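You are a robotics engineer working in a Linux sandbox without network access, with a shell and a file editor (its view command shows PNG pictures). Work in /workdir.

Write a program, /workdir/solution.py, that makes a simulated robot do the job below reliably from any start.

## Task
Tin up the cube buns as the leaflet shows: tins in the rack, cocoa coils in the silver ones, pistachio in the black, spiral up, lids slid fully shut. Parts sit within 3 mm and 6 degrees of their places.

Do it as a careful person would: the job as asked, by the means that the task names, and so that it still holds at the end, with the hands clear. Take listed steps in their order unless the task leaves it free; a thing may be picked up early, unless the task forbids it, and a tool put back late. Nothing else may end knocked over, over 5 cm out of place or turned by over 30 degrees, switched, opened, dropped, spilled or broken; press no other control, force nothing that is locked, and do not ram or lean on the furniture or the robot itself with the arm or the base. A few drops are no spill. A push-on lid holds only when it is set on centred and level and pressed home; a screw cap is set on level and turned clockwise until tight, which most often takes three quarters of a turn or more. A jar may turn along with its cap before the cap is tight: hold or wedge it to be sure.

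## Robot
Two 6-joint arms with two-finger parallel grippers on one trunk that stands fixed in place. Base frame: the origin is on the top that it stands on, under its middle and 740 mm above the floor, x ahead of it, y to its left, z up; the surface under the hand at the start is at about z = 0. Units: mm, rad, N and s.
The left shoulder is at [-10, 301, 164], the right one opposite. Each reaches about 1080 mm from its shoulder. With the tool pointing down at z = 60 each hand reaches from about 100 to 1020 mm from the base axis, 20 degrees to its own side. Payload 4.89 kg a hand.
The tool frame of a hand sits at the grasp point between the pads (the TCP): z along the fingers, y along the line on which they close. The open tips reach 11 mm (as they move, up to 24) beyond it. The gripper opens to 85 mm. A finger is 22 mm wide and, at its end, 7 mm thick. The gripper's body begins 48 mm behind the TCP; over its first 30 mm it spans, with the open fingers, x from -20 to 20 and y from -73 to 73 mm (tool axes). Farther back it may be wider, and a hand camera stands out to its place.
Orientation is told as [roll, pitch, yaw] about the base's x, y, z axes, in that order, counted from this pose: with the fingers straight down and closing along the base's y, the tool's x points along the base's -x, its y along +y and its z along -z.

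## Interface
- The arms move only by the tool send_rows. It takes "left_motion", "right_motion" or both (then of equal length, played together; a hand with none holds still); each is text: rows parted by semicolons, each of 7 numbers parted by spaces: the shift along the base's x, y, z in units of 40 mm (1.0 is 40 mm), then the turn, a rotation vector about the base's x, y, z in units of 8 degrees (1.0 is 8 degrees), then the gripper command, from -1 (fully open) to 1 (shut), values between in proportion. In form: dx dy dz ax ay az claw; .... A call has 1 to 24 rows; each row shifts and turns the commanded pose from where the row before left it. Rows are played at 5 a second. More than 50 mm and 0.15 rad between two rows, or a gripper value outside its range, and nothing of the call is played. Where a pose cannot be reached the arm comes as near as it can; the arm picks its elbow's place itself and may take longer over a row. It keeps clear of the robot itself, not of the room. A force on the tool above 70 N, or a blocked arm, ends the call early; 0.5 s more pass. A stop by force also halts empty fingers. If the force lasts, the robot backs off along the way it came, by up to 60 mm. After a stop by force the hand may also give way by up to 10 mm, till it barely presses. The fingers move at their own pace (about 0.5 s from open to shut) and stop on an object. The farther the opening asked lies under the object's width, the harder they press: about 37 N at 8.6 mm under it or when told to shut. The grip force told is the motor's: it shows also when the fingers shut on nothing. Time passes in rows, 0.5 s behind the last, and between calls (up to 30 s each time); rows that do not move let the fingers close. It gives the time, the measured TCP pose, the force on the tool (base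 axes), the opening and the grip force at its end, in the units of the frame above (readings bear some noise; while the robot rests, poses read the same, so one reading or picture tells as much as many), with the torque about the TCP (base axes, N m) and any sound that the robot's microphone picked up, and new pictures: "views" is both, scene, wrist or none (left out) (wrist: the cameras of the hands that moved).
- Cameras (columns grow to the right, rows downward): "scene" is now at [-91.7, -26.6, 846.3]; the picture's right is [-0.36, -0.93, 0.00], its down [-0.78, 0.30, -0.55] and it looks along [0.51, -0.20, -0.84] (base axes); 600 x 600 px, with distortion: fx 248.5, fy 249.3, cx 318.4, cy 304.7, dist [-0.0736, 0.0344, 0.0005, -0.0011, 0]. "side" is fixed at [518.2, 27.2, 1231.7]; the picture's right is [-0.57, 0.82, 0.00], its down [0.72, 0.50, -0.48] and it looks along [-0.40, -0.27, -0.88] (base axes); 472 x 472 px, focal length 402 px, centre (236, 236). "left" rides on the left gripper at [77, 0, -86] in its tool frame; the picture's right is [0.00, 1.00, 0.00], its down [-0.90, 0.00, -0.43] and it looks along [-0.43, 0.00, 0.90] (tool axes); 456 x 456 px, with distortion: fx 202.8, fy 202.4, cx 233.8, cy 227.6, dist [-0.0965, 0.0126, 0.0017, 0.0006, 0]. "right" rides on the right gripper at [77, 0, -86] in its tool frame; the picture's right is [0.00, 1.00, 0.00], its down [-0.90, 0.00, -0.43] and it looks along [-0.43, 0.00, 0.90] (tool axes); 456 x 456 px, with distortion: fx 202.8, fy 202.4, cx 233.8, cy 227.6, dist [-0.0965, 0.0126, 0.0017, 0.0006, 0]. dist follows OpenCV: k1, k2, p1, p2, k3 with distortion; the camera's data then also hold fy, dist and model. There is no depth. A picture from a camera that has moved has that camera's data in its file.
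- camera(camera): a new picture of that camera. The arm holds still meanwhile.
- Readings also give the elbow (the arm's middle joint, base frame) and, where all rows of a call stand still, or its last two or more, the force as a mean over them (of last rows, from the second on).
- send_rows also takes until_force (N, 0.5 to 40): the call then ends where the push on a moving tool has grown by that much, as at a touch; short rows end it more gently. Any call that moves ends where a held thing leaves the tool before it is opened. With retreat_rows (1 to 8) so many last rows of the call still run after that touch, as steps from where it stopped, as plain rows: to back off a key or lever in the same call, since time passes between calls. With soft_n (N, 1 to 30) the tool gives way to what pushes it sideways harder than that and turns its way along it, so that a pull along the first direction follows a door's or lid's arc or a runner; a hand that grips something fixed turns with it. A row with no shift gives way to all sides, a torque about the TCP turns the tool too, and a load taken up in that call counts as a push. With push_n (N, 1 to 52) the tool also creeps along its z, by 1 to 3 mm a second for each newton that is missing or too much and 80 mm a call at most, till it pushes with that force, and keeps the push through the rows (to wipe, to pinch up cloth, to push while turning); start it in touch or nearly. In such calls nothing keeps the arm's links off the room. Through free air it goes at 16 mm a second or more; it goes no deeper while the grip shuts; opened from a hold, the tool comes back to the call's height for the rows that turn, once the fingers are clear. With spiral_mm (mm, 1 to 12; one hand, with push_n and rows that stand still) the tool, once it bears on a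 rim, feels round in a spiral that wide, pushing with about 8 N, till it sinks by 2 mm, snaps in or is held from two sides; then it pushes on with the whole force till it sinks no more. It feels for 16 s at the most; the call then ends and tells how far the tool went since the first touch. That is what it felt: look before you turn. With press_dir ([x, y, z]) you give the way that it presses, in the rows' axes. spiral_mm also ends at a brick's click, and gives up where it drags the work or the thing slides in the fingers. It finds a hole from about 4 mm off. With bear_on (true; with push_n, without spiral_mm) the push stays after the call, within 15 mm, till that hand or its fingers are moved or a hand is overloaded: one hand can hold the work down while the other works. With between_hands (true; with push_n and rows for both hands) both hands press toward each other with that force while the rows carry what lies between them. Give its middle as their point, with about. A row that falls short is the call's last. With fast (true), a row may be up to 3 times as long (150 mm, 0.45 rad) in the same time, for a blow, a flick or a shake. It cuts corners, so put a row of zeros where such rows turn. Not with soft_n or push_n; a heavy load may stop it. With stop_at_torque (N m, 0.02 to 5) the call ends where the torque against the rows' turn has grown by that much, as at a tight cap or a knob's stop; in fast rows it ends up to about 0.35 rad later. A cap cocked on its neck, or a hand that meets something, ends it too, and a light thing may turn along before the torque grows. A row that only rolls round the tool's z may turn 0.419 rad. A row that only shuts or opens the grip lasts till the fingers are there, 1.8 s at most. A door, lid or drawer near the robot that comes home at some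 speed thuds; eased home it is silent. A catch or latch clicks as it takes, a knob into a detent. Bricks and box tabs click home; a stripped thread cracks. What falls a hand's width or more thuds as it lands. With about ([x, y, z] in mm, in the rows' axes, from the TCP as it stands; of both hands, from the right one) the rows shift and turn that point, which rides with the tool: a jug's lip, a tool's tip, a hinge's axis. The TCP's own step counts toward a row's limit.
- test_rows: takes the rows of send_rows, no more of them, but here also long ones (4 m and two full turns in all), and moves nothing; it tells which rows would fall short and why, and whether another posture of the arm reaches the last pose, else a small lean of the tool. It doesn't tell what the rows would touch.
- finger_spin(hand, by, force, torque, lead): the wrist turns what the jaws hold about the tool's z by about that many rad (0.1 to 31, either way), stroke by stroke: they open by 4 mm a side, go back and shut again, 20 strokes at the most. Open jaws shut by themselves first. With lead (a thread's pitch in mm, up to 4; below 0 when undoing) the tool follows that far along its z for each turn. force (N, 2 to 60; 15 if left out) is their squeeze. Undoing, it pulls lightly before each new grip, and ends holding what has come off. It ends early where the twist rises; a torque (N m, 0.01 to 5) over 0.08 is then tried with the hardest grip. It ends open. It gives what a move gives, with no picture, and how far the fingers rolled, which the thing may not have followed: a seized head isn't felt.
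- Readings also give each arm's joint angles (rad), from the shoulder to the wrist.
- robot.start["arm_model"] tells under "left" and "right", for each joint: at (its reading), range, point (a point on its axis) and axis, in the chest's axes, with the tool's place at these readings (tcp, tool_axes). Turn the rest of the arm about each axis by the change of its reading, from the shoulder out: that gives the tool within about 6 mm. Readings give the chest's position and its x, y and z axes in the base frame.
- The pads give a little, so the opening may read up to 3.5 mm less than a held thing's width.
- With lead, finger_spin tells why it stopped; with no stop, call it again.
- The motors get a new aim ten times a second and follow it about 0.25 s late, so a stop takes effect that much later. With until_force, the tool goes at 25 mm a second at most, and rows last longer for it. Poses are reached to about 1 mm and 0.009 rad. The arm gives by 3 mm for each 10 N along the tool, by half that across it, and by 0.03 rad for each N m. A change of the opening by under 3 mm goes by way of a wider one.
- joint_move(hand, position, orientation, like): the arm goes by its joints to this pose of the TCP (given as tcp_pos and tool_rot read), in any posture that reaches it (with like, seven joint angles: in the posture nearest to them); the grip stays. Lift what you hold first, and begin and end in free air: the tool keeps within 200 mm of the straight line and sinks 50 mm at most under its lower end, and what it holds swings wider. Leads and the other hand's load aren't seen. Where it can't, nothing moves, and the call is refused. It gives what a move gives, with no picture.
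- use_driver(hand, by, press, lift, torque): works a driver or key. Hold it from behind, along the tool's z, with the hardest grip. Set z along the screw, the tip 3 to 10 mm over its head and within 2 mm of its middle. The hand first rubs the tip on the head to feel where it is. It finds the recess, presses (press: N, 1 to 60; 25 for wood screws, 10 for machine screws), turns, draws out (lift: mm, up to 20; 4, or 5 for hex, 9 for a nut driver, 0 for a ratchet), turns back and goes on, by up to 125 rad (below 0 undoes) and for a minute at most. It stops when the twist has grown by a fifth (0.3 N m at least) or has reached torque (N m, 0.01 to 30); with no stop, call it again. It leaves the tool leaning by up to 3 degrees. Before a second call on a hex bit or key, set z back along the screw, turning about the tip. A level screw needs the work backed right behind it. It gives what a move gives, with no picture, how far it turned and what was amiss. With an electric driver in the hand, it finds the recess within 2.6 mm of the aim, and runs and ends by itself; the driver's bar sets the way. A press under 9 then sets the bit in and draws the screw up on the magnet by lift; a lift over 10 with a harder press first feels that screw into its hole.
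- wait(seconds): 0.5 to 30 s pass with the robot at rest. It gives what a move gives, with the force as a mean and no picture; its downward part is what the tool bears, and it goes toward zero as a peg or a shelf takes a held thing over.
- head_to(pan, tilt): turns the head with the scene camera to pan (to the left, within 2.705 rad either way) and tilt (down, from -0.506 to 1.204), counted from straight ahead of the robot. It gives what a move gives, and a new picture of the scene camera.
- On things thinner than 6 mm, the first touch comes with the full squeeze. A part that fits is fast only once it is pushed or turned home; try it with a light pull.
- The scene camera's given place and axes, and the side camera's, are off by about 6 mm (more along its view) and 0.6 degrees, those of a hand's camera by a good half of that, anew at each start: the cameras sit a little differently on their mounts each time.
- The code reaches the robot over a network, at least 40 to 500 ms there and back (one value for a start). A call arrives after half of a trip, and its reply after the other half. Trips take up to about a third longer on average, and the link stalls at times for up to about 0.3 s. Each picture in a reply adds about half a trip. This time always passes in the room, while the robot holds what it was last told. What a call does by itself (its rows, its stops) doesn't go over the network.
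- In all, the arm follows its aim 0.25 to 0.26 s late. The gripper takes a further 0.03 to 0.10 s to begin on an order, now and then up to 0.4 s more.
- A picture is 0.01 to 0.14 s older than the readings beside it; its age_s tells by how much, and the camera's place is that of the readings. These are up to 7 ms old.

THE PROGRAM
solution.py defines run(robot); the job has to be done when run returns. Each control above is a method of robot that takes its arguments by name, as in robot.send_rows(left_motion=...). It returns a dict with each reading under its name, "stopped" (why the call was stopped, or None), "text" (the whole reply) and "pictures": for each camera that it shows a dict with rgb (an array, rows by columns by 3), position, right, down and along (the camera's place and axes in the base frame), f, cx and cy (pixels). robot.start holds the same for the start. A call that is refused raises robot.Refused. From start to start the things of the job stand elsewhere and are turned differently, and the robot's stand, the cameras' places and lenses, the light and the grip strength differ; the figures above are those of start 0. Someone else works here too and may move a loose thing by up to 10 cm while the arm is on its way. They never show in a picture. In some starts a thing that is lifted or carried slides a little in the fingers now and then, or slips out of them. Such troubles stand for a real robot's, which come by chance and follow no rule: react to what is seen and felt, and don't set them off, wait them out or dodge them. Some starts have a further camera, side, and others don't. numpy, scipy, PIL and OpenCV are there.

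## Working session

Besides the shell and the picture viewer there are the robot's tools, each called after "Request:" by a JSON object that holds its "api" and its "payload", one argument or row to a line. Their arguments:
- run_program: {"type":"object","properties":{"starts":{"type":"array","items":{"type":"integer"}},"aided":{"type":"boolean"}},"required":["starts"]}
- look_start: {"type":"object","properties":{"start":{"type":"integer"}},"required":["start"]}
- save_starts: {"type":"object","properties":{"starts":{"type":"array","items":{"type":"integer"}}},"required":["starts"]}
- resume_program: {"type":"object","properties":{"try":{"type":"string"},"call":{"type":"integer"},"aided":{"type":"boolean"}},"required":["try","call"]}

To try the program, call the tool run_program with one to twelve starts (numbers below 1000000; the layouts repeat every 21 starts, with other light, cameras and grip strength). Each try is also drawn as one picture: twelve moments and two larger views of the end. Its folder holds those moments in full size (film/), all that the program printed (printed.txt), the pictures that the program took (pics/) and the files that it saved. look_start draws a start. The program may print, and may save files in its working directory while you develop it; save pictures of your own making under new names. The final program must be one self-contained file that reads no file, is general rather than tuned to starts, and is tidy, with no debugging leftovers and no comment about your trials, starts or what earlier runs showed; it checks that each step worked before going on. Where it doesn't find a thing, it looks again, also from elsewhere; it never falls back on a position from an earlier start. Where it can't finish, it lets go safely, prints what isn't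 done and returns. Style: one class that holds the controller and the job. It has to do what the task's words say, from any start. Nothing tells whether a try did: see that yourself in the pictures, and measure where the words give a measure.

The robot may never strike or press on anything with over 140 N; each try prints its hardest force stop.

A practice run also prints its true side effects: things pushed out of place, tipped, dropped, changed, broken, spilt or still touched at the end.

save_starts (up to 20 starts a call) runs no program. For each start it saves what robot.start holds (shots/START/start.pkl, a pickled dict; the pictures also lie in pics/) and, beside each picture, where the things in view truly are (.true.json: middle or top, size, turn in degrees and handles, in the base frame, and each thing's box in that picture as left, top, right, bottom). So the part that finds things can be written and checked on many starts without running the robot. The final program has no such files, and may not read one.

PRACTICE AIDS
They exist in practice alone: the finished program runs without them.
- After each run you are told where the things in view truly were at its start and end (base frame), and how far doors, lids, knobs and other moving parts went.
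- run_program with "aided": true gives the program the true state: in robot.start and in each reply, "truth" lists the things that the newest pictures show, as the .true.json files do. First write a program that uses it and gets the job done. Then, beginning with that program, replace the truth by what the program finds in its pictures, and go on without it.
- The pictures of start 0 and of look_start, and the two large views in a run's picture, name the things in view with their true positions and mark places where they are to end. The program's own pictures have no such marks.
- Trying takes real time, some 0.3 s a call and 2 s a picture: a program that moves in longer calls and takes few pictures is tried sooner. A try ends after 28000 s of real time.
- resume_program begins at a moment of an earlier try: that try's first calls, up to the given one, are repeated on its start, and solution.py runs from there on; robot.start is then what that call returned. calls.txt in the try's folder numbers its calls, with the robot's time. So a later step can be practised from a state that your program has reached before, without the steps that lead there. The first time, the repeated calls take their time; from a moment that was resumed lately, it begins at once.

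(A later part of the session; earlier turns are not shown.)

```bash
cd /workdir; sed -n 940,1355p buns.py
```

```text
    def relay_plans(self, part, known):
        """Ways to put a part down where it is easier to take to a slot."""
        goals, before = [], part.pose
        for part.pose in self.table_goals(part, at(), 8):
            goals.append((part.pose, None, 0, 100 + min([plan.cost for plan in self.direct_plans(part, known)], default=np.inf)))
        part.pose = before
        return self.plans(part, self.grips(part), [goal for goal in goals if np.isfinite(goal[3])], known)

    def righting_plans(self, part):
        """Ways to turn a tumbled part towards upright, about the level line on which the fingers close."""
        if part.kind == "coil":
            first = np.degrees(np.arctan2(*part.pose[1::-1, 2])) + 90
            pinches = [(at(yaw=first + yaw)[:3, 0], 42, 0) for yaw in range(0, 180, 30 if tilt(part.pose) > 150 else 180)]
        else:
            pinches = zip(part.pose[:3, :2].T, *(((60, 56), (30, 0)) if part.kind == "tin" else ((70, 63), (0, 120))))
        angle = tilt(part.pose) - 15 if tilt(part.pose) < 120 else 105 if part.kind == "lid" else 90
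        plans = []
        for (line, width, cost), sign in product(pinches, (1, -1)):
            after = turned(*sign * angle * line) @ part.pose
            if abs(line[2]) < 0.35 and tilt(after) < tilt(part.pose) - 0.6 * angle:
                grips = []
                for share, side in product((0.3, 0.4, 0.5, 0.6, 0.7), (1, -1)):
                    pose = at(*centre(part)) @ turned(*-sign * share * angle * line)
                    ahead = np.cross(side * line, -UP) / size(line[:2])
                    pose[:3, :3] = pose[:3, :3] @ np.transpose([ahead, side * line, np.cross(ahead, side * line)])
                    grips.append(Record(pose=inverse(part.pose) @ pose @ at(z=7 - tip_reach(width)), wide=min(OPEN, width + 18), width=width,
                                        play=6, cost=cost + abs(share - 0.5) * angle + tilt(after)))
                plans += self.plans(part, grips, [(goal, None, 0, 0) for goal in self.table_goals(part, after, 6)], {})
        return plans

    def pouring_plans(self, slot):
        """Ways to take a tin from its pocket and tip it out low over a bare spot."""
        tin = self.filling("tin", slot)
        grips = [grip for grip in self.grips(tin) if grip.width == 56]
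        goals = [(at(z=z) @ goal, None, 0, 2 * z + 40 * max(0, -goal[0, 2])) for sign, z in product((1, -1), (5, 20, 40))
                 for goal in self.table_goals(tin, turned(y=sign * POURING), 12)]
        plans = self.plans(tin, grips, goals, {})
        for plan in plans:
            plan.slot = slot
        return plans

    def high(self, plan):
        """Height of the tool at which the part in it clears the rack and all in it."""
        lift = 100 if plan.part.kind == "lid" else 80
        return lift + max(plan.grip.pose[2, 3], size(plan.grip.pose[:3, 3] - MIDDLE[plan.part.kind]) + 35 * (tilt(plan.part.pose) > 30))

    def first_reachable(self, plans):
        """The cheapest plan that the robot says it can reach; plans of like cost are tried hand by hand."""
        known, hand = {}, self.hand
        for plan in sorted(plans, key=lambda plan: (plan.cost // 60, plan.hand != hand, plan.cost)):
            keys = [(plan.hand, (pose.round(1) + 0.0).tobytes()) for pose in (plan.pick, plan.place)]
            if len(known) < 150 and all(known.get(key, True) for key in keys):
                self.use(plan.hand)
                for key, pose in zip(keys, (plan.pick, plan.place)):
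                    if key not in known:
                        known[key] = self.reachable(pose, self.high(plan))
                    if not known[key]:
                        self.spoiled.append((plan.hand, pose))
                        break
                else:
                    return plan
        return None

    def open_slots(self, kind):
        """Slots that wait for a part of this kind."""
        earlier = KINDS[:KINDS.index(kind)]
        return [slot for slot in range(4) if not self.filling(kind, slot) and all(self.filling(other, slot) for other in earlier)
                and slot not in self.askew]

    def choose(self, kind):
        """The easiest next step with a part of this kind; one that lies on the rack comes first."""
        loose = [part for part in self.parts(kind) if part.slot is None
                 and any(part.sort in (None, slot % 2) for slot in self.open_slots(kind))]
        for parts in ([part for part in loose if centre(part)[2] > 45], loose):
            upright, known = [part for part in parts if tilt(part.pose) < 30], {}
            direct = [plan for part in upright for plan in self.direct_plans(part, known)]
            plan = (self.first_reachable([plan for plan in direct if plan.cost < 130])
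                    or self.first_reachable([plan for plan in direct if plan.cost >= 130]
                                            + [plan for part in upright for plan in self.relay_plans(part, known)])
                    or self.first_reachable([plan for part in parts if tilt(part.pose) >= 30 for plan in self.righting_plans(part)]))
            if plan:
                return plan
        return None

    # ---------------------------------------------------------------- Handling

    def inspect(self, plan):
        """Look at the part closely from two places and end over it; returns whether it is where it was thought to be."""
        part, high = plan.part, max(self.high(plan), plan.pick[2, 3] + 60)
        hover = self.ascent(plan.pick, high)[-1]
        ahead = at(yaw=split(hover @ DOWN)[1])
        shifts = [apply(ahead, shift) for shift in ((80, 0, 10), (30, 70, 10), (30, -70, 10), (-50, 0, 20), (0, 45, 20), (0, -45, 20))]
        views = self.look_from([at(*shift) @ hover for shift in shifts], high, 1)
        self.travel(hover, high, gap=OPEN)
        views.append(self.look())
        least = self.believable(part)
        return self.locate(part, views) > least and (len(self.visible(part, views[-1])[0]) < 10
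                                                     or self.fit([part], views[-1:], FIXED, 1) > 0.8 * least)

    def runner(self, lid):
        """The tin on whose flanges a lid lies, if there is one."""
        for tin in self.parts("tin"):
            local = inverse(tin.pose) @ lid.pose
            if tin.slot is not None and (abs(local[:3, 3] - (0, -20, LID_FOOT)) < (8, 38, 9)).all() and size(change(at(), local)[1]) < 15:
                return tin
        return None

    def holding(self, plan):
        return self.gap[self.hand] < plan.grip.width and abs(self.width() - plan.grip.width) < plan.grip.play + 1 and self.width() > 0.8

    def grasp(self, plan):
        """Take hold of a part from above and lift it."""
        part, grip = plan.part, plan.grip
        plan.pick = part.pose @ grip.pose
        *between, top = self.ascent(plan.pick, max(plan.pick[2, 3] + 30, self.aim[self.hand][2, 3] - 25))
        self.go(top, gap=grip.wide, rest=1)
        why = self.settle(*between, plan.pick, within=1.5)
        if why and size(change(self.tool(self.hand), plan.pick)[0]) > 4:
            raise RuntimeError(why)
        self.go(gap=grip.width - (6 if part.kind == "coil" else 11), rest=1)
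        if not self.holding(plan):
            self.go(gap=grip.wide, rest=1)
            raise RuntimeError("the fingers did not close on the part")
        tin = part.kind == "lid" and self.runner(part)
        if tin:
            back = LID_START - 12 - (inverse(tin.pose) @ part.pose)[1, 3]
            self.go(at(*back * tin.pose[:3, 1]) @ self.aim[self.hand], step=4, until_force=12)
        self.go(*self.ascent(self.aim[self.hand], max(self.high(plan), plan.pick[2, 3] + 30)), step=25)

    def check_hold(self, plan):
        """See how the part sits in the fingers by now, and that the rack is still in its place."""
        part, view = plan.part, self.look()
        gripped = view.tool @ inverse(plan.grip.pose)

        def slide(pose):
            return (pose @ plan.grip.pose - view.tool)[:3, 3]

        def doubt(pose):
            x, y, z = slide(pose)
            return 0.02 * np.hypot(np.hypot(x, y), max(0, z - 2)) + (0 if part.kind == "lid" else 0.012) * max(0, -z)

        swings, play = ((0,), SLIPPING) if part.kind == "coil" else ((0, 7, -7), SWINGING)
        guesses = [at(z=-z) @ view.tool @ turned(y=swing) @ inverse(plan.grip.pose) for z, swing in product((-4, 0, 4, 8, 12), swings)]
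        self.fit_best(part, guesses, [view], play, doubt, axes=view.tool)
        if part.kind == "coil":
            self.orient(part, [view])
        turn = change(part.pose, gripped)[1]
        if size(turn) < {"tin": 0, "coil": 6, "lid": 3}[part.kind]:
            part.pose = about(centre(part), turned(*turn)) @ part.pose
        score = self.fit([part], [view], SLIPPING, 2, axes=view.tool)
        if not self.holding(plan) or score < 0.75 * GOOD or size(turn) > 18 or part.kind == "lid" and slide(part.pose)[2] < -8:
            raise RuntimeError("the part has slipped")
        plan.held = inverse(view.tool) @ part.pose
        if not self.follow_rack([view], 1.5):
            raise RuntimeError("the rack has moved")

    def aim_at(self, plan, y=0.0, z=0.0):
        """Tool pose that brings the held part to its seat, or this far from it."""
        return self.seat(plan.part.kind, plan.slot) @ at(0, y, z, plan.spin) @ inverse(plan.held)

    def release(self, plan, rise=50):
        self.go(gap=plan.grip.width + 10, rest=1)
        self.go(*self.ascent(self.aim[self.hand], self.aim[self.hand][2, 3] + rise))

    def put_down(self, plan, place):
        """Lower the held part onto the table with the tool in this pose, and let go."""
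        self.hover(plan, place)
        self.follow(at(z=30) @ place, at(z=8) @ place, until_force=4)
        if self.tool(self.hand)[2, 3] > place[2, 3] + 22:
            raise RuntimeError("something is in the way")
        self.follow(at(z=-8) @ place, step=2, until_force=3)
        self.release(plan)

    def hover(self, plan, pose):
        """Carry the held part to above where it is with the tool in this pose."""
        self.travel(self.ascent(pose, max(self.high(plan), pose[2, 3] + 30))[-1], self.high(plan))

    def insert_tin(self, plan):
        self.hover(plan, self.aim_at(plan))
        for _ in range(3):
            self.check_hold(plan)
            self.go(self.aim_at(plan, z=58))
            self.settle(self.aim_at(plan, z=33))
            self.follow(self.aim_at(plan, z=-4), until_force=6)
            if self.tool(self.hand)[2, 3] < self.aim_at(plan, z=8)[2, 3]:
                return self.release(plan, 70)
            self.go(at_height(self.aim[self.hand], self.high(plan)))
        raise RuntimeError("the tin does not go into its pocket")

    def insert_coil(self, plan):
        """The fingers don't fit in beside the coil: they stop over the rim and ease open till it slides down."""
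        self.hover(plan, self.aim_at(plan))
        for _ in range(3):
            self.check_hold(plan)
            low = self.aim_at(plan)
            low = at(z=self.filling("tin", plan.slot).pose[2, 3] + RIM + 2 - apply(low, hand_points(plan.grip.width))[:, 2].min()) @ low
            self.settle(at(z=20) @ low)
            self.settle(low)
            if self.tool(self.hand)[2, 3] < low[2, 3] + 4:
                for slack in (-1.2, -0.5, 1):
                    self.follow(gap=plan.grip.width + slack, rest=3)
                    if self.read[self.hand + "_grip_force"] < 0.6:
                        break
                    self.follow(gap=plan.grip.width - 6, rest=1)
                return self.release(plan)
            self.go(at_height(self.aim[self.hand], self.high(plan)))
        raise RuntimeError("the coil does not go into its tin")

    def insert_lid(self, plan):
        """Lay the lid's lip on the near ends of the flanges and slide it along them to its stop."""
        self.hover(plan, self.aim_at(plan, y=20))
        self.follow(self.aim_at(plan, 20, 20), self.aim_at(plan, z=16), until_force=6)
        for _ in range(2):
            self.check_hold(plan)
            self.settle(self.aim_at(plan, z=4), within=0.6)
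            touched = self.shift(z=-9, step=1, until_force=2.5)
            z = self.tool(self.hand)[2, 3] - self.aim_at(plan)[2, 3] + 0.3
            if touched and abs(z) < 4:
                jammed = any(self.follow(self.aim_at(plan, y, z), step=4, until_force=6) for y in (20, 44))
                if not jammed:
                    self.follow(self.aim_at(plan, 52.5, z), step=1.5, until_force=9)
                    return self.release(plan)
            if not self.holding(plan):
                break
            self.follow(self.aim_at(plan, -8, z), step=4, until_force=12)
            self.go(self.aim_at(plan, -8, 16), self.aim_at(plan, z=16), until_force=8)
        raise RuntimeError("the lid does not slide on")

    def verify(self, part, slot):
        """Look at a tin or a lid that was put into a slot and note whether it sits there; returns whether it was seen."""
        is_lid, pocket = part.kind == "lid", self.rack.pose @ SLOTS[slot]
        self.forget(part)
        views = self.look_round(pocket[:3, 3], 140, ((10, 0), (100, 0), (50, 60), (50, -60)), 2)
        self.things.append(part)
        part.slot, part.pose = slot, self.filling("tin", slot).pose @ at(z=LID_FOOT) if is_lid else pocket
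        self.follow_rack(views)
        part.slot, seat = None, part.pose
        guesses = [seat] + [seat @ at(0, y, z) for y, z in product((-5, 0, 5), (0, 4.5)) if is_lid and (y or z)]
        score = self.fit_best(part, guesses, views, (4, 4, 3, 3, 3, 3), lambda pose: 0.006 * size(change(seat, pose)[0]))
        (x, y, z), turn = change(at(), inverse(seat) @ part.pose)
        if score > GOOD and abs(z) < 2.2 and size(turn) < 4.5 and abs(x) < 2.5 and (-1.2 < y < 3.5 if is_lid else abs(y) < 2.5):
            part.pose, part.slot = seat @ at(x, y, 0, turn[2]), slot
            if not is_lid and self.content(part, views):
                self.bed(slot)
        return score > GOOD

    def content(self, tin, views):
        """The coil that the views show in a tin, if any; it has the tin's slot if it lies flat with its spiral up."""
        coil = Record(kind="coil", pose=tin.pose @ at(z=FLOOR), slot=None)
        red, green, blue = self.tint(coil, views)
        if blue - red > 0.2:
            return None
        coil.sort = int(green > red)
        offsets = [offset for clear, offset in self.spirals(coil, coil.pose, views) if clear > 0.65]
        if offsets and np.ptp(offsets, axis=0).max() < 3:
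            top = coil.pose = coil.pose @ at(*np.mean(offsets, 0))
            if self.fit([coil], views, (1, 1, 0, 0, 0, 0), 1.5) > 0.5:
                coil.slot = tin.slot
            coil.pose = (coil.pose + top) / 2
        return coil

    def bed(self, slot):
        """Press flat and centre what lies in a tin, or note that it has to come out; returns whether anything lies there."""
        tin, presses = self.filling("tin", slot), 0
        for attempt in range(8):
            views = self.look_round(tin.pose[:3, 3], 140, ((77, 0), (25, 0), (60, 35), (60, -35)), 2)
            if not views:
                raise RuntimeError("the tin can't be looked into")
            self.forget(self.filling("coil", slot))
            self.follow_rack(views)
            self.fit([tin], views, (2, 2, 0, 0, 0, 1), 2)
            coil = self.content(tin, views)
            if not coil:
                return False
            off = (coil.pose - tin.pose)[:2, 3]
            presses += coil.slot is None
            if coil.sort != slot % 2 or presses > 2:
                break
            if coil.slot is not None and size(off) < max(1.7, 1 + 0.2 * attempt):
                self.things.append(coil)
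                return True
            self.nudge(coil, tin, off)
        self.askew.add(slot)
        return True

    def nudge(self, coil, tin, off):
        """Press a coil flat and drag it to the middle of its tin with the shut fingertips on its top."""
        top = at(*off / 2) @ tin.pose @ at(z=FLOOR + COIL_HEIGHT)
        grips = [Record(pose=at(0, 0, COIL_HEIGHT + 2 * abs(lean) / 15, yaw) @ DOWN @ turned(y=lean) @ at(z=-tip_reach(0)), cost=3 * abs(lean))
                 for yaw, lean in product(range(0, 360, 90), (0, -15, 15))]
        poses = [top @ at(z=-COIL_HEIGHT) @ grip.pose for grip in grips]
        plans = [Record(part=coil, hand=hand, grip=grip, pick=pose, place=pose,
                        cost=grip.cost + self.strain(hand, pose, 0, [tin]) + 40 * (hand != self.hand)
                        + size(change(self.aim[hand], pose)[1]) / 20) for hand, (grip, pose) in product(HANDS, zip(grips, poses))]
        plan = self.first_reachable([plan for plan in plans if np.isfinite(plan.cost)])
        if not plan:
            raise RuntimeError("the coil can't be reached in its tin")
        self.travel(at(z=45) @ plan.pick, 110, gap=0, rest=2)
        self.settle(at(z=6) @ plan.pick, within=1.5)
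        self.shift(z=-11, step=10, until_force=3)
        self.follow(push_n=4, rest=3)
        self.shift(*-off, step=0.7, push_n=4, rest=1)
        self.go(at(z=70) @ self.aim[self.hand])

    def pour(self, plan):
        """Tip the held tin out over the table, draw it back from what comes out, and right it."""
        pivot, axis = apply(plan.goal, MIDDLE["tin"]), split(plan.goal)[0] / POURING
        arc = [at(z=back / 2) @ about(pivot, turned(*-back * axis)) @ plan.place for back in np.linspace(70, 0, 15)]
        away = at(*-30 * plan.goal[:3, 2]) @ plan.place
        self.travel(arc[0], self.high(plan))
        self.go(*arc, rest=4)
        self.go(away, plan.place, away, at(z=40) @ away, rest=2)
        self.go(at(z=60) @ arc[0])

    def carry_out(self, plan):
        """Do one step; returns whether the part's place is known afterwards."""
        part, before = plan.part, plan.part.pose
        pouring = part.slot is not None
        if not self.inspect(plan):
            self.spoiled.append((plan.hand, plan.pick))
            self.illusions.append(apply(before, MIDDLE[part.kind]))
            return False
        shift, turn = change(before, part.pose)
        if size(shift) > 8 or size(turn) > 15:
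            return True
        self.askew.discard(part.slot)
        part.slot = None
        self.grasp(plan)
        if plan.slot is None:
            self.put_down(plan, plan.place)
            part.pose = plan.goal
            return False
        if pouring:
            self.pour(plan)
        getattr(self, "insert_" + part.kind)(plan)
        if part.kind != "coil":
            return self.verify(part, plan.slot)
        self.forget(part)
        return self.bed(plan.slot)

    def back_out(self, plan):
        """After a failed step: put back what is still in the hand, and rise. Returns where the part may be."""
        where = self.tool(self.hand)[:3, 3]
        if self.holding(plan):
            try:
                self.put_down(plan, plan.pick)
            except RuntimeError:
                if self.holding(plan):
                    self.shift(z=-self.aim[self.hand][2, 3], until_force=4)
            where = self.tool(self.hand)[:3, 3]
        if self.gap[self.hand] < plan.grip.width and self.width() > 1:
            self.follow(gap=plan.grip.width + 10, rest=1)
        self.rise(140)
        return where

    def attempt(self, plan):
        """Carry out a plan; after trouble, back out and look for the part again."""
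        try:
            if self.carry_out(plan):
                return
            where = centre(plan.part)
        except RuntimeError as trouble:
            print(f"Trouble with a {plan.part.kind}: {trouble}")
            if str(trouble) != LOST:
                self.spoiled += [(plan.hand, plan.pick), (plan.hand, plan.place)]
            where = self.back_out(plan)
        self.askew.discard(plan.part.slot)
        self.forget(plan.part)
        if self.rack_lost:
            self.regain_rack()
        self.seek(plan.part.kind, where)

    def step(self):
        """Do the next thing that is due; returns whether there was any."""
        for slot in self.askew:
            plan = self.first_reachable(self.pouring_plans(slot))
            if plan:
                self.attempt(plan)
                self.seek("coil", apply(plan.goal, (0, 0, RIM)))
                return True
        for kind in KINDS:
            if self.open_slots(kind) and self.searches[kind] < 3:
                plan = self.choose(kind)
                if plan:
                    self.attempt(plan)
                else:
                    self.searches[kind] += 1
                    self.things = [thing for thing in self.things if thing.kind != kind or thing.slot is not None]
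                    self.seek(kind, centre(self.rack))
                return True
        return False

    def work(self):
        for self.hand in HANDS:
            self.rise(ABOVE_ALL + 40)
        explored = False
        for _ in range(60):
            try:
                if not explored:
                    self.explore()
                    explored = True
                if not self.step():
                    break
            except (RuntimeError, self.robot.Refused) as trouble:
                print(f"Trouble: {trouble}")
                self.rise(180)
                if not explored:
                    break
        self.rise(180)
        undone = [f"{kind} {slot + 1}" for kind in KINDS for slot in range(4) if not self.filling(kind, slot)]
        print("Not in place: " + ", ".join(undone) if undone else "All four buns are tinned up.")


def run(robot):
    Baker(robot).work()
```

```bash
cd /workdir; cat dev.py chaos.py res.py lg.sh ed.py off.py
```

```text
"""Logging wrapper for development runs."""
import sys; sys.path.insert(0,'/workdir')
import importlib.util, pickle, time, traceback, shutil, os
from buns import *
import buns
cv2.setNumThreads(1)
np.set_printoptions(suppress=True,precision=1,linewidth=200)
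NAME={'tin':'cube tin','coil':'dough coil','lid':'sliding lid','rack':'tin rack','leaflet':'leaflet'}
def P(p): return f"({p[0,3]:.1f},{p[1,3]:.1f},{p[2,3]:.1f} y{split(p)[1]:.0f} t{tilt(p):.0f})"
class Proxy:
    def __init__(s,robot,dev): s.r=robot; s.d=dev; s.start=robot.start; s.Refused=robot.Refused
    def __getattr__(s,k): return getattr(s.r,k)
    def camera(s,camera):
        r=s.r.camera(camera=camera); p=dict(r['pictures'][camera]); p['png']=cv2.imencode('.png',p.pop('rgb'))[1]
        s.d.truth=r.get('truth',[])
        st=[f.name for f in traceback.extract_stack() if f.filename.endswith('buns.py')]
        tag=next((n for n in st[::-1] if n not in('look','look_from','look_round')),'')
        pickle.dump(dict(tag=tag,hand=camera,pic=p,truth=s.d.truth,read={k:v for k,v in s.d.read.items() if k not in('pictures','text','truth')},
            things=[dict(vars(t)) for t in s.d.things],mount=dict(s.d.mount),sharp=dict(s.d.sharpness),rig=s.d.rig),s.d.sf); s.d.sf.flush()
        s.d.n+=1
        return r
class Dev(Baker):
    n=0; truth=[]; depth=0; lastfit=0
    def __init__(s,robot):
        s.f=open('log.txt','w'); s.sf=open('shots.pkl','wb'); super().__init__(Proxy(robot,s))
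    def log(s,*a): print(f"{s.read.get('time',0):.0f} #{s.n}",*a,file=s.f,flush=True)
    def err(s,part):
        c=[t for t in s.truth if NAME[part.kind] in t['name']]
        if not c: return ''
        m=apply(part.pose,(0,0,{'tin':28,'coil':13.7,'lid':12.7,'rack':15}[part.kind]))
        t=min(c,key=lambda t:size(m-t['centre'])); return f"ERR{m-t['centre']} tilt{t['tilt']}"
    def fit(s,*a,**k):
        s.lastfit=super().fit(*a,**k); return s.lastfit
    def fit_best(s,*a,**k):
        s.lastfit=super().fit_best(*a,**k); return s.lastfit
    def follow(s,*a,**k):
        why=super().follow(*a,**k)
        if why:
            st=[f.name for f in traceback.extract_stack() if f.filename.endswith('buns.py')]
            s.log('    stop',st[-2:],why[:60],s.tool(s.hand)[:3,3],'F',np.array(s.read[s.hand+'_contact_force']),'w',s.width(),[v for k,v in s.read.items() if 'out of reach' in k])
        return why
    def explore(s):
        super().explore()
        s.log('EXPLORED sharp',s.sharpness,'mount',[np.r_[change(at(),m)] for m in s.mount.values()],'safe_x',round(s.safe_x),'spots',len(s.spots),'leaflets',[P(t.pose) for t in s.parts('leaflet')],'rack',P(s.rack.pose),'cpu',round(time.process_time()))
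    def discover(s,kind,*a,**k):
        old=s.parts(kind); t0=time.process_time(); super().discover(kind,*a,**k)
        s.log('  discover',kind,[f"{P(p.pose)} s{p.sort} q{p.score:.2f} l{p.light:.1f} {s.err(p) if len(old)>2 else ''}" for p in s.parts(kind) if not any(p is o for o in old)],'cpu',round(time.process_time()-t0,1))
    def choose(s,kind):
        t0=time.process_time(); p=super().choose(kind)
        if p: s.log('PLAN',kind,P(p.part.pose),'->',p.slot if p.slot is not None else P(p.goal),p.hand,'lean %.0f/%.0f'%(tilt(p.pick@DOWN),tilt(p.place@DOWN)),'w',p.grip.width,'cost',round(p.cost),'cpu',round(time.process_time()-t0,1))
        else: s.log('NO PLAN',kind)
        return p
    def locate(s,*a,**k):
        s.lastloc=super().locate(*a,**k); return s.lastloc
    def inspect(s,plan):
        b=plan.part.pose; r=super().inspect(plan); s.log('  inspect' if r else '  INSPECT FAILED',f'{s.lastloc:.2f} {s.lastfit:.2f}',P(plan.part.pose),change(b,plan.part.pose)[0],s.err(plan.part)); return r
    def follow_rack(s,views,within=0.0):
        s.pre=s.lastfit; b=s.rack.pose; s.lastfit=-1; r=super().follow_rack(views,within); s.rk=f"rack q{s.lastfit:.2f} {change(b,s.rack.pose)[0][:2]}"; return r
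    def check_hold(s,plan):
        s.rk=''; s.pre=None
        try: super().check_hold(plan)
        finally:
            d=change(inverse(plan.grip.pose),inverse(s.tool(s.hand))@plan.part.pose)
            s.log('  hold q%.2f'%(s.pre or s.lastfit),*d,'w',s.width(),s.rk,s.err(plan.part),'tin '+s.err(s.filling('tin',plan.slot)) if plan.part.kind=='lid' else '')
    def verify(s,part,slot):
        r=super().verify(part,slot); ref=s.rack.pose@SLOTS[slot] if part.kind=='tin' else s.filling('tin',slot).pose
        s.log('  verify' if r and part.slot is not None else '  VERIFY FAILED',part.kind,r,'q%.2f'%s.lastfit,*change(at(),inverse(ref)@part.pose),s.rk,s.err(part)); return r
    def nudge(s,*a): s.log('  nudge'); return super().nudge(*a)
    def content(s,tin,views):
        s.lastfit=-1; c=super().content(tin,views)
        if c: s.log('  content' if c.slot is not None else '  CONTENT ASKEW',c.sort,'q%.2f'%s.lastfit,(inverse(tin.pose)@c.pose)[:2,3],s.err(c),'tin',s.err(tin))
        return c
    def bed(s,slot):
        r=super().bed(slot)
        if not s.filling('coil',slot): s.log('  BED',slot,r,s.askew)
        return r
    def pour(s,plan): s.log('POUR',P(plan.goal),plan.hand,'lean %.0f/%.0f'%(tilt(plan.pick@DOWN),tilt(plan.place@DOWN)),'cost',round(plan.cost)); return super().pour(plan)
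    def regain_rack(s): s.log('REGAIN RACK'); super().regain_rack(); s.log('  rack',P(s.rack.pose),s.rack_score,s.err(s.rack))
    def step(s):
        try: return super().step()
        except Exception as e: s.log('STEP ERROR',repr(e)); raise
    def seek(s,kind,point):
        s.log('SEEK',kind,point); super().seek(kind,point)
        s.log('  truth',[(t['centre'],t['tilt']) for t in s.truth if NAME[kind] in t['name'] and size(np.subtract(t['centre'],point)[:2])<200])
    def back_out(s,plan): s.log('BACK OUT holding',s.holding(plan),sys.exc_info()[1]); return super().back_out(plan)
    def work(s):
        try: super().work()
        except Exception: s.log(traceback.format_exc()); raise
        finally: s.log('END cpu',round(time.process_time()))
def run(robot): Dev(robot).work()
"""Practice only: drops parts on purpose to exercise the recovery steps."""
from dev import *
class Chaos(Dev):
    MODE='tumble'; PROB=0.5; PER=2
    def __init__(s,robot):
        super().__init__(robot)
        s.rng=np.random.default_rng(int(abs(robot.start['left_tcp_pos'][0]*10+robot.start['right_tcp_pos'][1]*1000)+1e4*abs(robot.start['pictures']['left']['cx'])))
        s.left=dict.fromkeys(KINDS,s.PER)
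    def grasp(s,plan):
        super().grasp(plan)
        k=plan.part.kind
        if plan.slot is None or not s.left[k] or s.rng.random()>s.PROB or getattr(s,'pouring',0): return
        s.left[k]-=1; mode=s.MODE if isinstance(s.MODE,str) else s.rng.choice(s.MODE)
        if mode=='tumble':
            here=s.aim[s.hand]; up=at(z=25)@here; s.follow(up)
            for _ in range(10):
                a=s.rng.uniform(45,110)*s.rng.choice([-1,1]); ax=np.array([[0,1,0],[0,1,0],[1,0,0]][s.rng.integers(3)])
                g=up@turned(*a*ax)
                if np.isfinite(s.strain(s.hand,g,OPEN,[plan.part],10)) and 'fall short' not in s.robot.test_rows(**{s.hand+'_motion':';'.join(s.rows([g],4000,180))})['text']: break
            else: return
            s.follow(g); s.follow(gap=OPEN,rest=2); s.follow(up); s.log('CHAOS tumble',k,round(a),ax)
        else:
            goal=at_height(s.aim_at(plan,y=20*(k=='lid')),s.high(plan))
            if mode=='near': goal=at(*s.rng.normal(0,14,2))@goal
            path=s.route(goal,s.high(plan)); n=len(path) if mode=='near' else int(s.rng.integers(max(1,len(path)-5),len(path)+1))
            s.follow(*path[:n]); s.follow(*path[n:n+1],gap=OPEN); s.log('CHAOS drop',k,mode,s.tool(s.hand)[:3,3])
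        raise RuntimeError(LOST)
    def pouring_plans(s,slot): s.pouring=1; return super().pouring_plans(slot)
    def choose(s,kind): s.pouring=0; return super().choose(kind)
"""Judge runs from the last truth recorded in the log shots (aided runs)."""
import sys,glob,re,collections
for run in sorted(glob.glob(f'/workdir/runs/{sys.argv[1]}_*')):
    L=open(run+'/log.txt').read(); c=lambda k:len(re.findall(k,L))
    print(run.split('/')[-1],L.strip().split('\n')[-1],'| picks',c('PLAN'),'slip',c('BACK OUT.*left the tool'),'backout',c('BACK OUT'),'inspfail',c('INSPECT FAILED'),'verfail',c('VERIFY FAILED'),'nudge',c(r'\d  +nudge'),'askew',c('ASKEW'),'jam',c('genexpr'),'pour',c('POUR'),'noplan',c('NO PLAN'),'err',c('STEP ERROR|Traceback'),'|',open(run+'/printed.txt').read().strip().split('\n')[-1][:60])
#!/bin/bash
# condensed log
grep -v "insert_tin'\] stopped in row 1\|\['nudge', 'shift'\]\|\['insert_lid', 'shift'\]" runs/$1/log.txt | sed -e 's/stopped in row [0-9]* ([a-z]* hand): //; s/the force on the tool changed/force/; s/np.float64//g; s/  */ /g; s/cpu [0-9.]*//; s/the commanded pose is now the measured one//' | cut -c1-${2:-200}
import re
class Ed:
    def __init__(s,f='/workdir/buns.py'): s.f=f; s.t=open(f).read()
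    def sub(s,a,b):
        assert s.t.count(a)==1,(s.t.count(a),a); s.t=s.t.replace(a,b)
    def meth(s,name,new):
        m=re.search(r'^    def '+name+r'\(.*?(?=^    def |^    # ---|^\ndef )',s.t,re.S|re.M); assert m,name
        s.t=s.t[:m.start()]+(new.strip('\n')+'\n'+('\n' if not s.t[m.end():].startswith('\ndef') else '\n') if new.strip() else '')+s.t[m.end():]
    def save(s): open(s.f,'w').write(s.t)
import sys,pickle,json,time,glob
from buns import *
import buns
from mont import tile
from dev import P,NAME
np.set_printoptions(suppress=True,precision=2,linewidth=190)
CAM=at(77,0,-86); CAM[:3,:3]=np.array([[0,1,0],[-0.9023,0,-0.4311],[-0.4311,0,0.9023]]).T
def load(run):
    S=[]; f=open(f'/workdir/runs/{run}/shots.pkl','rb')
    try:
        while 1: S.append(pickle.load(f))
    except EOFError: pass
    return S[0] if isinstance(S[0],list) else S
class Fake:
    Refused=ValueError
    def __init__(s,n=0): s.start=pickle.load(open(f'/workdir/shots/{n}/start.pkl','rb'))
    def camera(s,camera): return dict(pictures={camera:s.pic})
    def test_rows(s,**k): return dict(text='')
def baker(shot=None,n=0):
    e=Baker(Fake(n)); e.rig={h:inverse(CAM) for h in HANDS}
    if shot and 'mount' in shot:
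        e.mount=dict(shot['mount']); e.sharpness=dict(shot['sharp']); e.rig=shot['rig']; e.things=[Record(**t) for t in shot['things']]
        e.rack=(e.parts('rack')+[None])[0]
    return e
def mkview(e,s):
    p=dict(s['pic']); p['rgb']=cv2.imdecode(p['png'],1); e.robot.pic=p; e.hand=s['hand']
    e.read=dict(e.read); e.read[e.hand+'_joint angles']=s['read'].get(e.hand+'_joint angles',[0]); e.read[e.hand+'_gripper_width']=s['read'].get(e.hand+'_gripper_width',85)
    v=e.look(); v.tag=s['tag']; v.truth=s.get('truth') or s['read'].get('truth'); v.rgb=p['rgb']; return v
def draw(e,v,things,sc=2,crop=None,gamma=1,text=''):
    im=v.rgb[:,:,::-1].copy()
    if gamma!=1: im=(255*(im/255.)**gamma).astype(np.uint8)
    o=np.zeros(2)
    if crop:
        c=e.pixels(v,centre(things[0])); o=np.clip(c-crop,0,456-2*crop).astype(int); im=im[o[1]:o[1]+2*crop,o[0]:o[0]+2*crop]
    else: im=im[:370]
    im=cv2.resize(im,None,fx=sc,fy=sc,interpolation=cv2.INTER_CUBIC)
    for t in things:
        if t.kind not in MIDDLE: continue
        m,h=e.visible(t,v)
        for a,b in zip(m-h*.5,m+h*.5):
            q=(e.pixels(v,np.array([a,b]))-o+.5)*sc-.5
            cv2.line(im,tuple((q[0]*16).astype(int)),tuple((q[1]*16).astype(int)),(255,80,0),1,cv2.LINE_AA,4)
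    cv2.putText(im,text,(3,14),0,.5,(255,0,255))
    return im
if __name__=='__main__':
    S=load(sys.argv[1]); sc=float(sys.argv[2]); cols=int(sys.argv[3]); idx=[]; ims=[]
    for a in sys.argv[4:]:
        if ':' in a: i,j=a.split(':'); idx+=range(int(i),min(int(j),len(S)))
        elif a.isdigit(): idx.append(int(a))
        else: idx+=[i for i,s in enumerate(S) if a in s['tag']]
    for i in idx:
        e=baker(S[min(i+1,len(S)-1)]); ims.append(draw(e,mkview(e,S[i]),[] if 'plain' in sys.argv else e.things,sc,text=f"{i} {S[i]['hand'][0]} {S[i]['tag']}"))
    tile(ims,cols)
```

```bash
cd /workdir; ls runs | tail -20; ./lg.sh 024_start91 170 | grep -n "lid" | head -70
```

```text
021_start6
021_start9
022_start41
022_start50
023_start63
023_start64
023_start65
023_start66
023_start67
023_start68
023_start69
023_start70
023_start71
023_start72
023_start73
023_start74
024_start85
024_start88
024_start91
024_start95
3:129 #28 discover lid ['(128.9,-200.3,0.0 y141 t0) sNone q0.92 l0.7 ', '(171.9,-335.2,0.0 y-160 t0) sNone q0.91 l0.4 ', '(288.8,-232.4,0.0 y131 t0) sNone q0.83 l0.6 ', '(4
174:1690 #331 PLAN lid (288.8,-232.4,0.0 y131 t0) -> 2 left lean 0/0 w 3 cost 13 
176:1698 #333 SEEK lid [ 288.7 -229.6 1.8]
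177:1708 #337 discover lid ['(281.0,-235.2,0.0 y131 t0) sNone q0.96 l0.6 ERR[ 0. -0.2 -0.3] tilt0'] 
179:1708 #337 PLAN lid (128.9,-200.3,0.0 y141 t0) -> 2 left lean 0/0 w 3 cost 14 
181:1730 #339 CHAOS drop lid path [191.1 -36.2 139.4]
183:1731 #339 SEEK lid [191.1 -36.2 139.4]
184:1741 #343 discover lid ['(159.0,-13.5,0.0 y99 t0) sNone q0.84 l0.6 ERR[ 1. -0.5 -0.3] tilt0'] 
186:1741 #343 PLAN lid (468.5,-392.4,0.0 y-122 t0) -> 3 left lean 0/0 w 3 cost 17 
188:1782 #345 CHAOS drop lid near [214.6 -56.5 137.8]
190:1783 #345 SEEK lid [214.6 -56.5 137.8]
191:1793 #349 discover lid [] 
192:1793 #349 discover lid ['(244.7,-56.0,59.4 y-90 t0) sNone q0.88 l0.6 ERR[-0.3 0. 0.1] tilt0'] 
194:1793 #349 PLAN lid (244.7,-56.0,59.4 y-90 t0) -> 3 left lean 0/0 w 3 cost 14 
196:1836 #351 CHAOS drop lid near [195. -76.9 140.8]
198:1837 #351 SEEK lid [195. -76.9 140.8]
199:1846 #355 discover lid ['(133.1,-80.5,18.7 y-68 t158) sNone q0.79 l0.0 ERR[0.5 0.4 2. ] tilt165'] 
201:1846 #355 PLAN lid (281.0,-235.2,0.0 y131 t0) -> 2 left lean 15/15 w 3 cost 26 
204:1906 #360 verify lid True q0.80 [-0.2 2.4 51. ] [0. 0. 0.2] rack q0.72 [-0. -0.4] ERR[-0. -0. -0.3] tilt0
205:1906 #360 PLAN lid (171.9,-335.2,0.0 y-160 t0) -> 3 left lean 0/0 w 3 cost 60 
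208:1951 #365 verify lid True q0.91 [ 0.1 0.3 51. ] [ 0. 0. -0.5] rack q0.70 [0. 0.5] ERR[ 0.2 0.2 -0.3] tilt0
```

```bash
cd /workdir; ./lg.sh 024_start95 170 | tail -75
```

```text
1327 #192 content 0 q0.68 [-1. 2.4] ERR[-0.8 -0.4 -0.3] tilt0 tin ERR[-0.2 -0.4 0. ] tilt0
1327 #192 nudge
1343 #194 content 0 q0.58 [0. 0.2] ERR[ 0.1 -0.3 -0.3] tilt0 tin ERR[-0.1 -0.3 0. ] tilt0
1343 #194 truth [([298.0, 301.0, 21.0], 90), ([263.0, 183.0, 21.0], 0)]
1343 #194 PLAN coil (323.3,-77.1,32.6 y162 t170) -> (350.6,-291.3,21.8 y72 t80) left lean 45/45 w 42 cost 93 
1355 #196 inspect 0.78 0.70 (323.6,-77.4,33.6 y175 t168) [ 0.3 -0.3 1. ] ERR[ 0.3 -0.5 2.2] tilt166
1376 #196 stop ['carry_out', 'put_down'] force [ 350.4 -294.8 32.6] F [0.3 0. 0.6] w 42.1 []
1379 #196 SEEK coil [ 348.5 -304.4 24.2]
1392 #200 discover coil ['(349.9,-297.0,22.2 y171 t90) s1 q0.76 l0.2 ERR[-0.2 0.5 1.1] tilt90'] 
1392 #200 truth [([348.0, -311.0, 21.0], 90)]
1392 #200 PLAN coil (349.9,-297.0,22.2 y171 t90) -> (435.2,-153.4,5.4 y-39 t15) left lean 23/53 w 42 cost 54 
1404 #202 INSPECT FAILED 0.43 0.43 (348.9,-295.6,28.7 y175 t109) [-1. 1.4 6.6] ERR[-0.3 2.5 3.3] tilt90
1404 #202 SEEK coil [ 347.7 -308.3 24.4]
1416 #206 discover coil ['(345.4,-323.8,22.6 y171 t90) s1 q0.72 l0.3 ERR[-0.4 0.7 1.7] tilt90'] 
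1416 #206 truth [([348.0, -311.0, 21.0], 90)]
1416 #206 PLAN coil (345.4,-323.8,22.6 y171 t90) -> (362.7,-207.2,5.4 y-129 t15) left lean 37/37 w 42 cost 17 
1431 #208 inspect 0.70 0.69 (350.4,-295.5,24.1 y171 t92) [ 5. 28.3 1.4] ERR[0.3 1.9 2.6] tilt90
1431 #208 PLAN coil (350.4,-295.5,24.1 y171 t92) -> (435.2,-153.4,5.4 y-39 t15) left lean 23/54 w 42 cost 95 
1443 #210 inspect 0.53 0.57 (348.1,-297.7,23.5 y176 t89) [-2.2 -2.2 -0.6] ERR[-0.7 -0.4 2.8] tilt90
1467 #210 stop ['carry_out', 'put_down'] force [ 428.6 -159.3 29.8] F [-0.1 -0.4 0.3] w 43.1 []
1469 #210 SEEK coil [ 437.4 -150.7 18.5]
1483 #214 discover coil ['(441.1,-149.3,0.0 y-0 t0) s1 q0.66 l-0.3 ERR[-0.9 -0.3 -0.3] tilt0'] 
1483 #214 truth [([442.0, -149.0, 14.0], 0), ([266.0, -82.0, 21.0], 0)]
1483 #214 PLAN coil (441.1,-149.3,0.0 y-0 t0) -> 1 left lean 0/0 w 42 cost 1 
1493 #216 inspect 0.72 0.62 (441.2,-149.3,0.0 y-1 t0) [0.1 0.1 0. ] ERR[-0.8 -0.3 -0.3] tilt0
1505 #217 hold q0.81 [ 0.5 -0.3 -1.1] [ 0. 0.1 -0. ] w 41.4 rack q0.82 [0. 0.] ERR[0.1 0.2 1.2] tilt0 
1521 #219 content 1 q0.94 [-3.7 -2.8] ERR[-0.8 -0.2 -0.3] tilt0 tin ERR[-1. 0.1 0. ] tilt0
1521 #219 nudge
1537 #221 content 1 q0.81 [-1.3 -0.6] ERR[-1.1 -0.7 -0.3] tilt0 tin ERR[-0.5 -0. 0. ] tilt0
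1537 #221 PLAN lid (253.2,-210.6,0.0 y-101 t0) -> 3 left lean 0/0 w 3 cost 2 
1544 #223 inspect 0.93 0.83 (253.3,-210.5,0.0 y-101 t0) [0.1 0.1 0. ] ERR[-0.7 -0.5 -0.3] tilt0
1556 #223 CHAOS drop lid near [ 201.7 -117.9 140.8]
1556 #223 BACK OUT holding False the held thing left the tool
1558 #223 SEEK lid [ 201.7 -117.9 140.8]
1568 #227 discover lid [] 
1568 #227 discover lid ['(257.9,9.0,31.5 y-86 t178) sNone q0.80 l0.0 ERR[ 8.2 142.4 -18.2] tilt67'] 
1568 #227 truth [([114.0, -97.0, 13.0], 0), ([59.0, -204.0, 13.0], 0), ([250.0, -133.0, 37.0], 67)]
1568 #227 PLAN lid (113.5,-97.4,0.0 y136 t0) -> 3 left lean 0/0 w 3 cost 25 
1598 #229 inspect 0.87 0.79 (113.0,-97.0,0.0 y136 t0) [-0.5 0.5 0. ] ERR[-1. 0. -0.3] tilt0
1615 #229 CHAOS drop lid near [220.4 -89.6 141.1]
1615 #229 BACK OUT holding False the held thing left the tool
1617 #229 SEEK lid [220.4 -89.6 141.1]
1627 #233 discover lid ['(249.3,-88.2,64.5 y-92 t8) sNone q0.87 l0.5 ERR[-0.7 -0.5 1.1] tilt7'] 
1627 #233 truth [([250.0, -86.0, 76.0], 7), ([59.0, -204.0, 13.0], 0), ([250.0, -133.0, 37.0], 67)]
1627 #233 PLAN lid (249.3,-88.2,64.5 y-92 t8) -> 3 left lean 8/0 w 3 cost 12 
1639 #235 inspect 0.78 0.75 (249.4,-88.2,64.2 y-92 t7) [ 0. -0. -0.4] ERR[-0.7 -0.8 0.8] tilt7
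1652 #236 hold q0.74 [ 0.9 -0.5 -0.7] [-0. 0. 0.] w 2.9 rack q0.79 [0. 0.] ERR[0.2 0.1 1.4] tilt0 tin ERR[-0.7 -1. 0. ] tilt0
1654 #236 stop ['insert_lid', 'settle'] force [186.9 -80.7 98.3] F [ 1.4 0.1 -0.2] w 2.9 []
1660 #237 hold q0.74 [ 0.6 0. -0.4] [0. 0. 0.1] w 2.9 rack q0.79 [0. 0.] ERR[ 0.2 -0. 1.6] tilt1 tin ERR[-0.7 -1. 0. ] tilt0
1680 #239 verify lid True q0.91 [ 0.4 0.2 51. ] [ 0. 0. -0.1] rack q0.66 [-0.4 -0.6] ERR[-0.6 0.1 -0.3] tilt0
1680 #239 PLAN lid (58.3,-204.7,0.0 y22 t0) -> 1 left lean 0/0 w 3 cost 40 
1688 #241 inspect 0.93 0.84 (58.6,-204.2,0.0 y22 t0) [0.4 0.6 0. ] ERR[-0.4 -0.2 -0.3] tilt0
1706 #242 hold q0.79 [-0.6 0. -1.7] [-0. -0. -0.] w 2.7 rack q0.83 [1.5 0.9] ERR[0. 0.3 1.7] tilt0 tin ERR[0.5 0.4 0. ] tilt0
1728 #244 verify lid True q0.92 [-0. 1.9 51. ] [0. 0. 0.4] rack q0.61 [-0.7 -0.3] ERR[-0.3 0.1 -0.3] tilt0
1748 #244 PLAN lid (185.8,-359.9,0.0 y125 t0) -> 0 right lean 30/30 w 70 cost 136 
1769 #246 inspect 0.92 1.02 (186.1,-359.3,0.0 y125 t0) [0.3 0.7 0. ] ERR[ 0.1 -0.3 -0.3] tilt0
1785 #246 CHAOS drop lid path [229.5 79.4 131.9]
1785 #246 BACK OUT holding False the held thing left the tool
1787 #246 SEEK lid [229.5 79.4 131.9]
1797 #250 discover lid [] 
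1797 #250 discover lid ['(138.3,-24.7,18.6 y-35 t168) sNone q0.82 l0.0 ERR[-1.3 -0.5 1.2] tilt165'] 
1797 #250 truth [([141.0, -22.0, 5.0], 165), ([267.0, -83.0, 67.0], 0), ([265.0, 95.0, 67.0], 0)]
1797 #250 PLAN lid (257.9,9.0,31.5 y-86 t178) -> (251.7,-211.0,31.2 y61 t73) right lean 32/74 w 70 cost 156 
1838 #252 inspect 0.71 0.56 (257.3,9.9,40.4 y53 t178) [-0.6 0.9 8.9] ERR[ -7.5 -85.5 -39.3] tilt0
1838 #252 PLAN lid (138.3,-24.7,18.6 y-35 t168) -> (58.0,-208.4,28.2 y-92 t63) right lean 53/53 w 70 cost 111 
1849 #254 inspect 0.64 0.78 (138.4,-25.9,18.1 y-31 t161) [ 0.1 -1.1 -0.5] ERR[-0.5 -0.4 1.1] tilt165
1871 #254 stop ['carry_out', 'put_down'] force [ 53.3 -207.2 35.8] F [-0.2 1. 0.2] w 69.6 []
1874 #254 SEEK lid [ 59.8 -208.4 33.6]
1887 #258 discover lid ['(60.2,-209.3,0.0 y-88 t0) sNone q0.94 l0.3 ERR[-0.8 -0.3 -0.3] tilt0'] 
1887 #258 truth [([61.0, -209.0, 13.0], 0)]
1887 #258 PLAN lid (60.2,-209.3,0.0 y-88 t0) -> 0 right lean 15/15 w 3 cost 20 
1904 #260 inspect 0.87 0.91 (60.9,-208.5,0.0 y-88 t0) [0.8 0.7 0. ] ERR[-0.1 0.5 -0.3] tilt0
1920 #261 hold q0.78 [-0.3 0.7 -0.8] [-0.1 -0. 0. ] w 2.9 rack q0.73 [-0. 0.] ERR[-0.9 0.7 1. ] tilt0 tin ERR[-0.8 -0.2 0. ] tilt0
1940 #263 verify lid True q0.94 [ 0.7 0.3 51. ] [0. 0. 0.7] rack q0.77 [-0.4 -0.5] ERR[-0.2 -0.5 -0.3] tilt0
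1943 #263 END 
```

```bash
cd /workdir; cat mkseek.py t30.py t35.py t36.py; nproc; free -g | head -2
```

```text
from off import *
import re
D=[]
for run in sorted(sum([glob.glob(f'runs/{a}_*') for a in sys.argv[1:]],[])):
    S=load(run[5:]); L=open(run+'/log.txt').read()
    for m in re.finditer(r'#(\d+) SEEK (\w+) \[(.*?)\]',L):
        n=int(m.group(1)); g=[]
        while n<len(S) and S[n]['tag']=='seek' and len(g)<4: g.append(S[n]); n+=1
        if g: D.append((run[5:],int(m.group(1)),m.group(2),np.array(m.group(3).split(),float),g))
pickle.dump(D,open('seeks.pkl','wb')); print(len(D))
from off import *
D=pickle.load(open('seeks.pkl','rb')); kinds=sys.argv[1].split(','); OFF={'tin':28,'coil':13.7,'lid':12.7}
for run,n,kind,pt,g in D:
    if kind not in kinds or (run=='021_start9' and n>170): continue
    e=baker(g[-1]); V=[]
    for s in g:
        v=mkview(e,s)
        if all(size(change(v.tool,o.tool)[0])>10 for o in V): V.append(v)
    T=[t for s in g for t in s['truth'] if NAME[kind] in t['name'] and all(size(centre(p)-t['centre'])>12 for p in e.parts(kind)) and (abs(t['centre'][:2]-pt[:2])<220).all()]
    R=[]
    for pose in e.candidates(kind,e.rests(kind,2),V,pt[:2]-220,pt[:2]+220,9-len(e.parts(kind)))+e.rack_guesses(kind,pt):
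        p=Record(kind=kind,pose=pose,slot=None,sort=None); q=e.locate(p,V); N=sum(len(e.visible(p,v)[0]) for v in V)
        near=[t for t in T if size(apply(p.pose,(0,0,OFF[kind]))-t['centre'])<12]
        ok=0 if not near else 2 if abs(near[0]['tilt']-tilt(p.pose))<12 else 1
        R.append((ok,q,(q-.5)*N,tilt(p.pose)))
    f=lambda k:'%.2f/%3.0f/t%-3.0f'%max([r[1:] for r in R if r[0]==k],key=lambda r:r[1]) if any(r[0]==k for r in R) else '-'.ljust(13)
    print(run[9:],n,len(V),kind,'true t',T[0]['tilt'] if T else '-','\tright',f(2),'turned',f(1),'false',f(0))
from off import *
D=pickle.load(open('seeks.pkl','rb')); OFF={'tin':28,'coil':13.7,'lid':12.7}; out=[]; last=None
part=int(sys.argv[1])
for run,n,kind,pt,g in D[part::2]:
    if (run=='021_start9' and n>170) or (run=='023_start72' and n>80): continue
    e=baker(g[-1]); V=[]
    if run!=last: S=load(run); F=[mkview(e,s) for s in S[:28] if s['tag']=='survey']; last=run
    for s in g:
        v=mkview(e,s)
        if all(size(change(v.tool,o.tool)[0])>10 for o in V): V.append(v)
    for v in V:
        v.claimed=np.zeros(v.clear.shape,np.uint8)
        for t in e.things:
            if t.kind in OPAQUE:
                m,h=e.visible(t,v)
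                if len(m): cv2.polylines(v.claimed,list(e.pixels(v,np.stack([m-h,m+h],1)).round().astype(np.int32)),False,1,4)
    T=[t for s in g for t in s['truth'] if NAME[kind] in t['name'] and all(size(centre(p)-t['centre'])>12 for p in e.parts(kind))]
    for pose in e.candidates(kind,e.rests(kind,2),V,pt[:2]-220,pt[:2]+220,9-len(e.parts(kind)))+e.rack_guesses(kind,pt):
        p=Record(kind=kind,pose=pose,slot=None,sort=None); q=e.locate(p,V)
        if q<0.55: continue
        N=0;C=0
        for v in V:
            m,h=e.visible(p,v); N+=len(m)
            if len(m): C+=e.sample(v.claimed,e.pixels(v,np.stack([m-h,m,m+h],1))).min(1).sum()
        near=[t for t in T if size(apply(p.pose,(0,0,OFF[kind]))-t['centre'])<12]
        ok=0 if not near else 2 if abs(near[0]['tilt']-tilt(p.pose))<12 else 1
        th=e.things; e.things=[]; q0=e.fit([p],e.nearest(F,centre(p)),FIXED,1); e.things=th
        out.append((run,n,kind,ok,q,N/len(V),C/max(N,1),q0,tilt(p.pose),centre(p),e.vacant(kind,p.pose),len(V)))
pickle.dump(out,open(f'hyp{part}.pkl','wb'))
import pickle,numpy as np
np.set_printoptions(suppress=True,precision=0)
H=pickle.load(open('hyp0.pkl','rb'))+pickle.load(open('hyp1.pkl','rb'))
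for kind in ('tin','lid','coil'):
  for ok in (2,0):
    print(kind,'TRUE' if ok else 'FALSE'); seen=[]
    for h in sorted(H,key=lambda h:-h[4]):
        if h[2]==kind and h[3]==ok and (ok==0 and h[4]>0.62 or ok and (h[8]>20 or h[6]>0.1 or h[4]<0.72)) and not any(s[:2]==h[:2] and np.linalg.norm(s[9]-h[9])<20 for s in seen):
            seen.append(h); print('  ',h[0][2:].replace('_start','/'),h[1],'q%.2f n%2.0f cl%.2f old%.2f t%3.0f'%h[4:9],h[9],'' if h[10] else 'INSIDE')
2
               total        used        free      shared  buff/cache   available
Mem:               3           0           3           0           0           3
```

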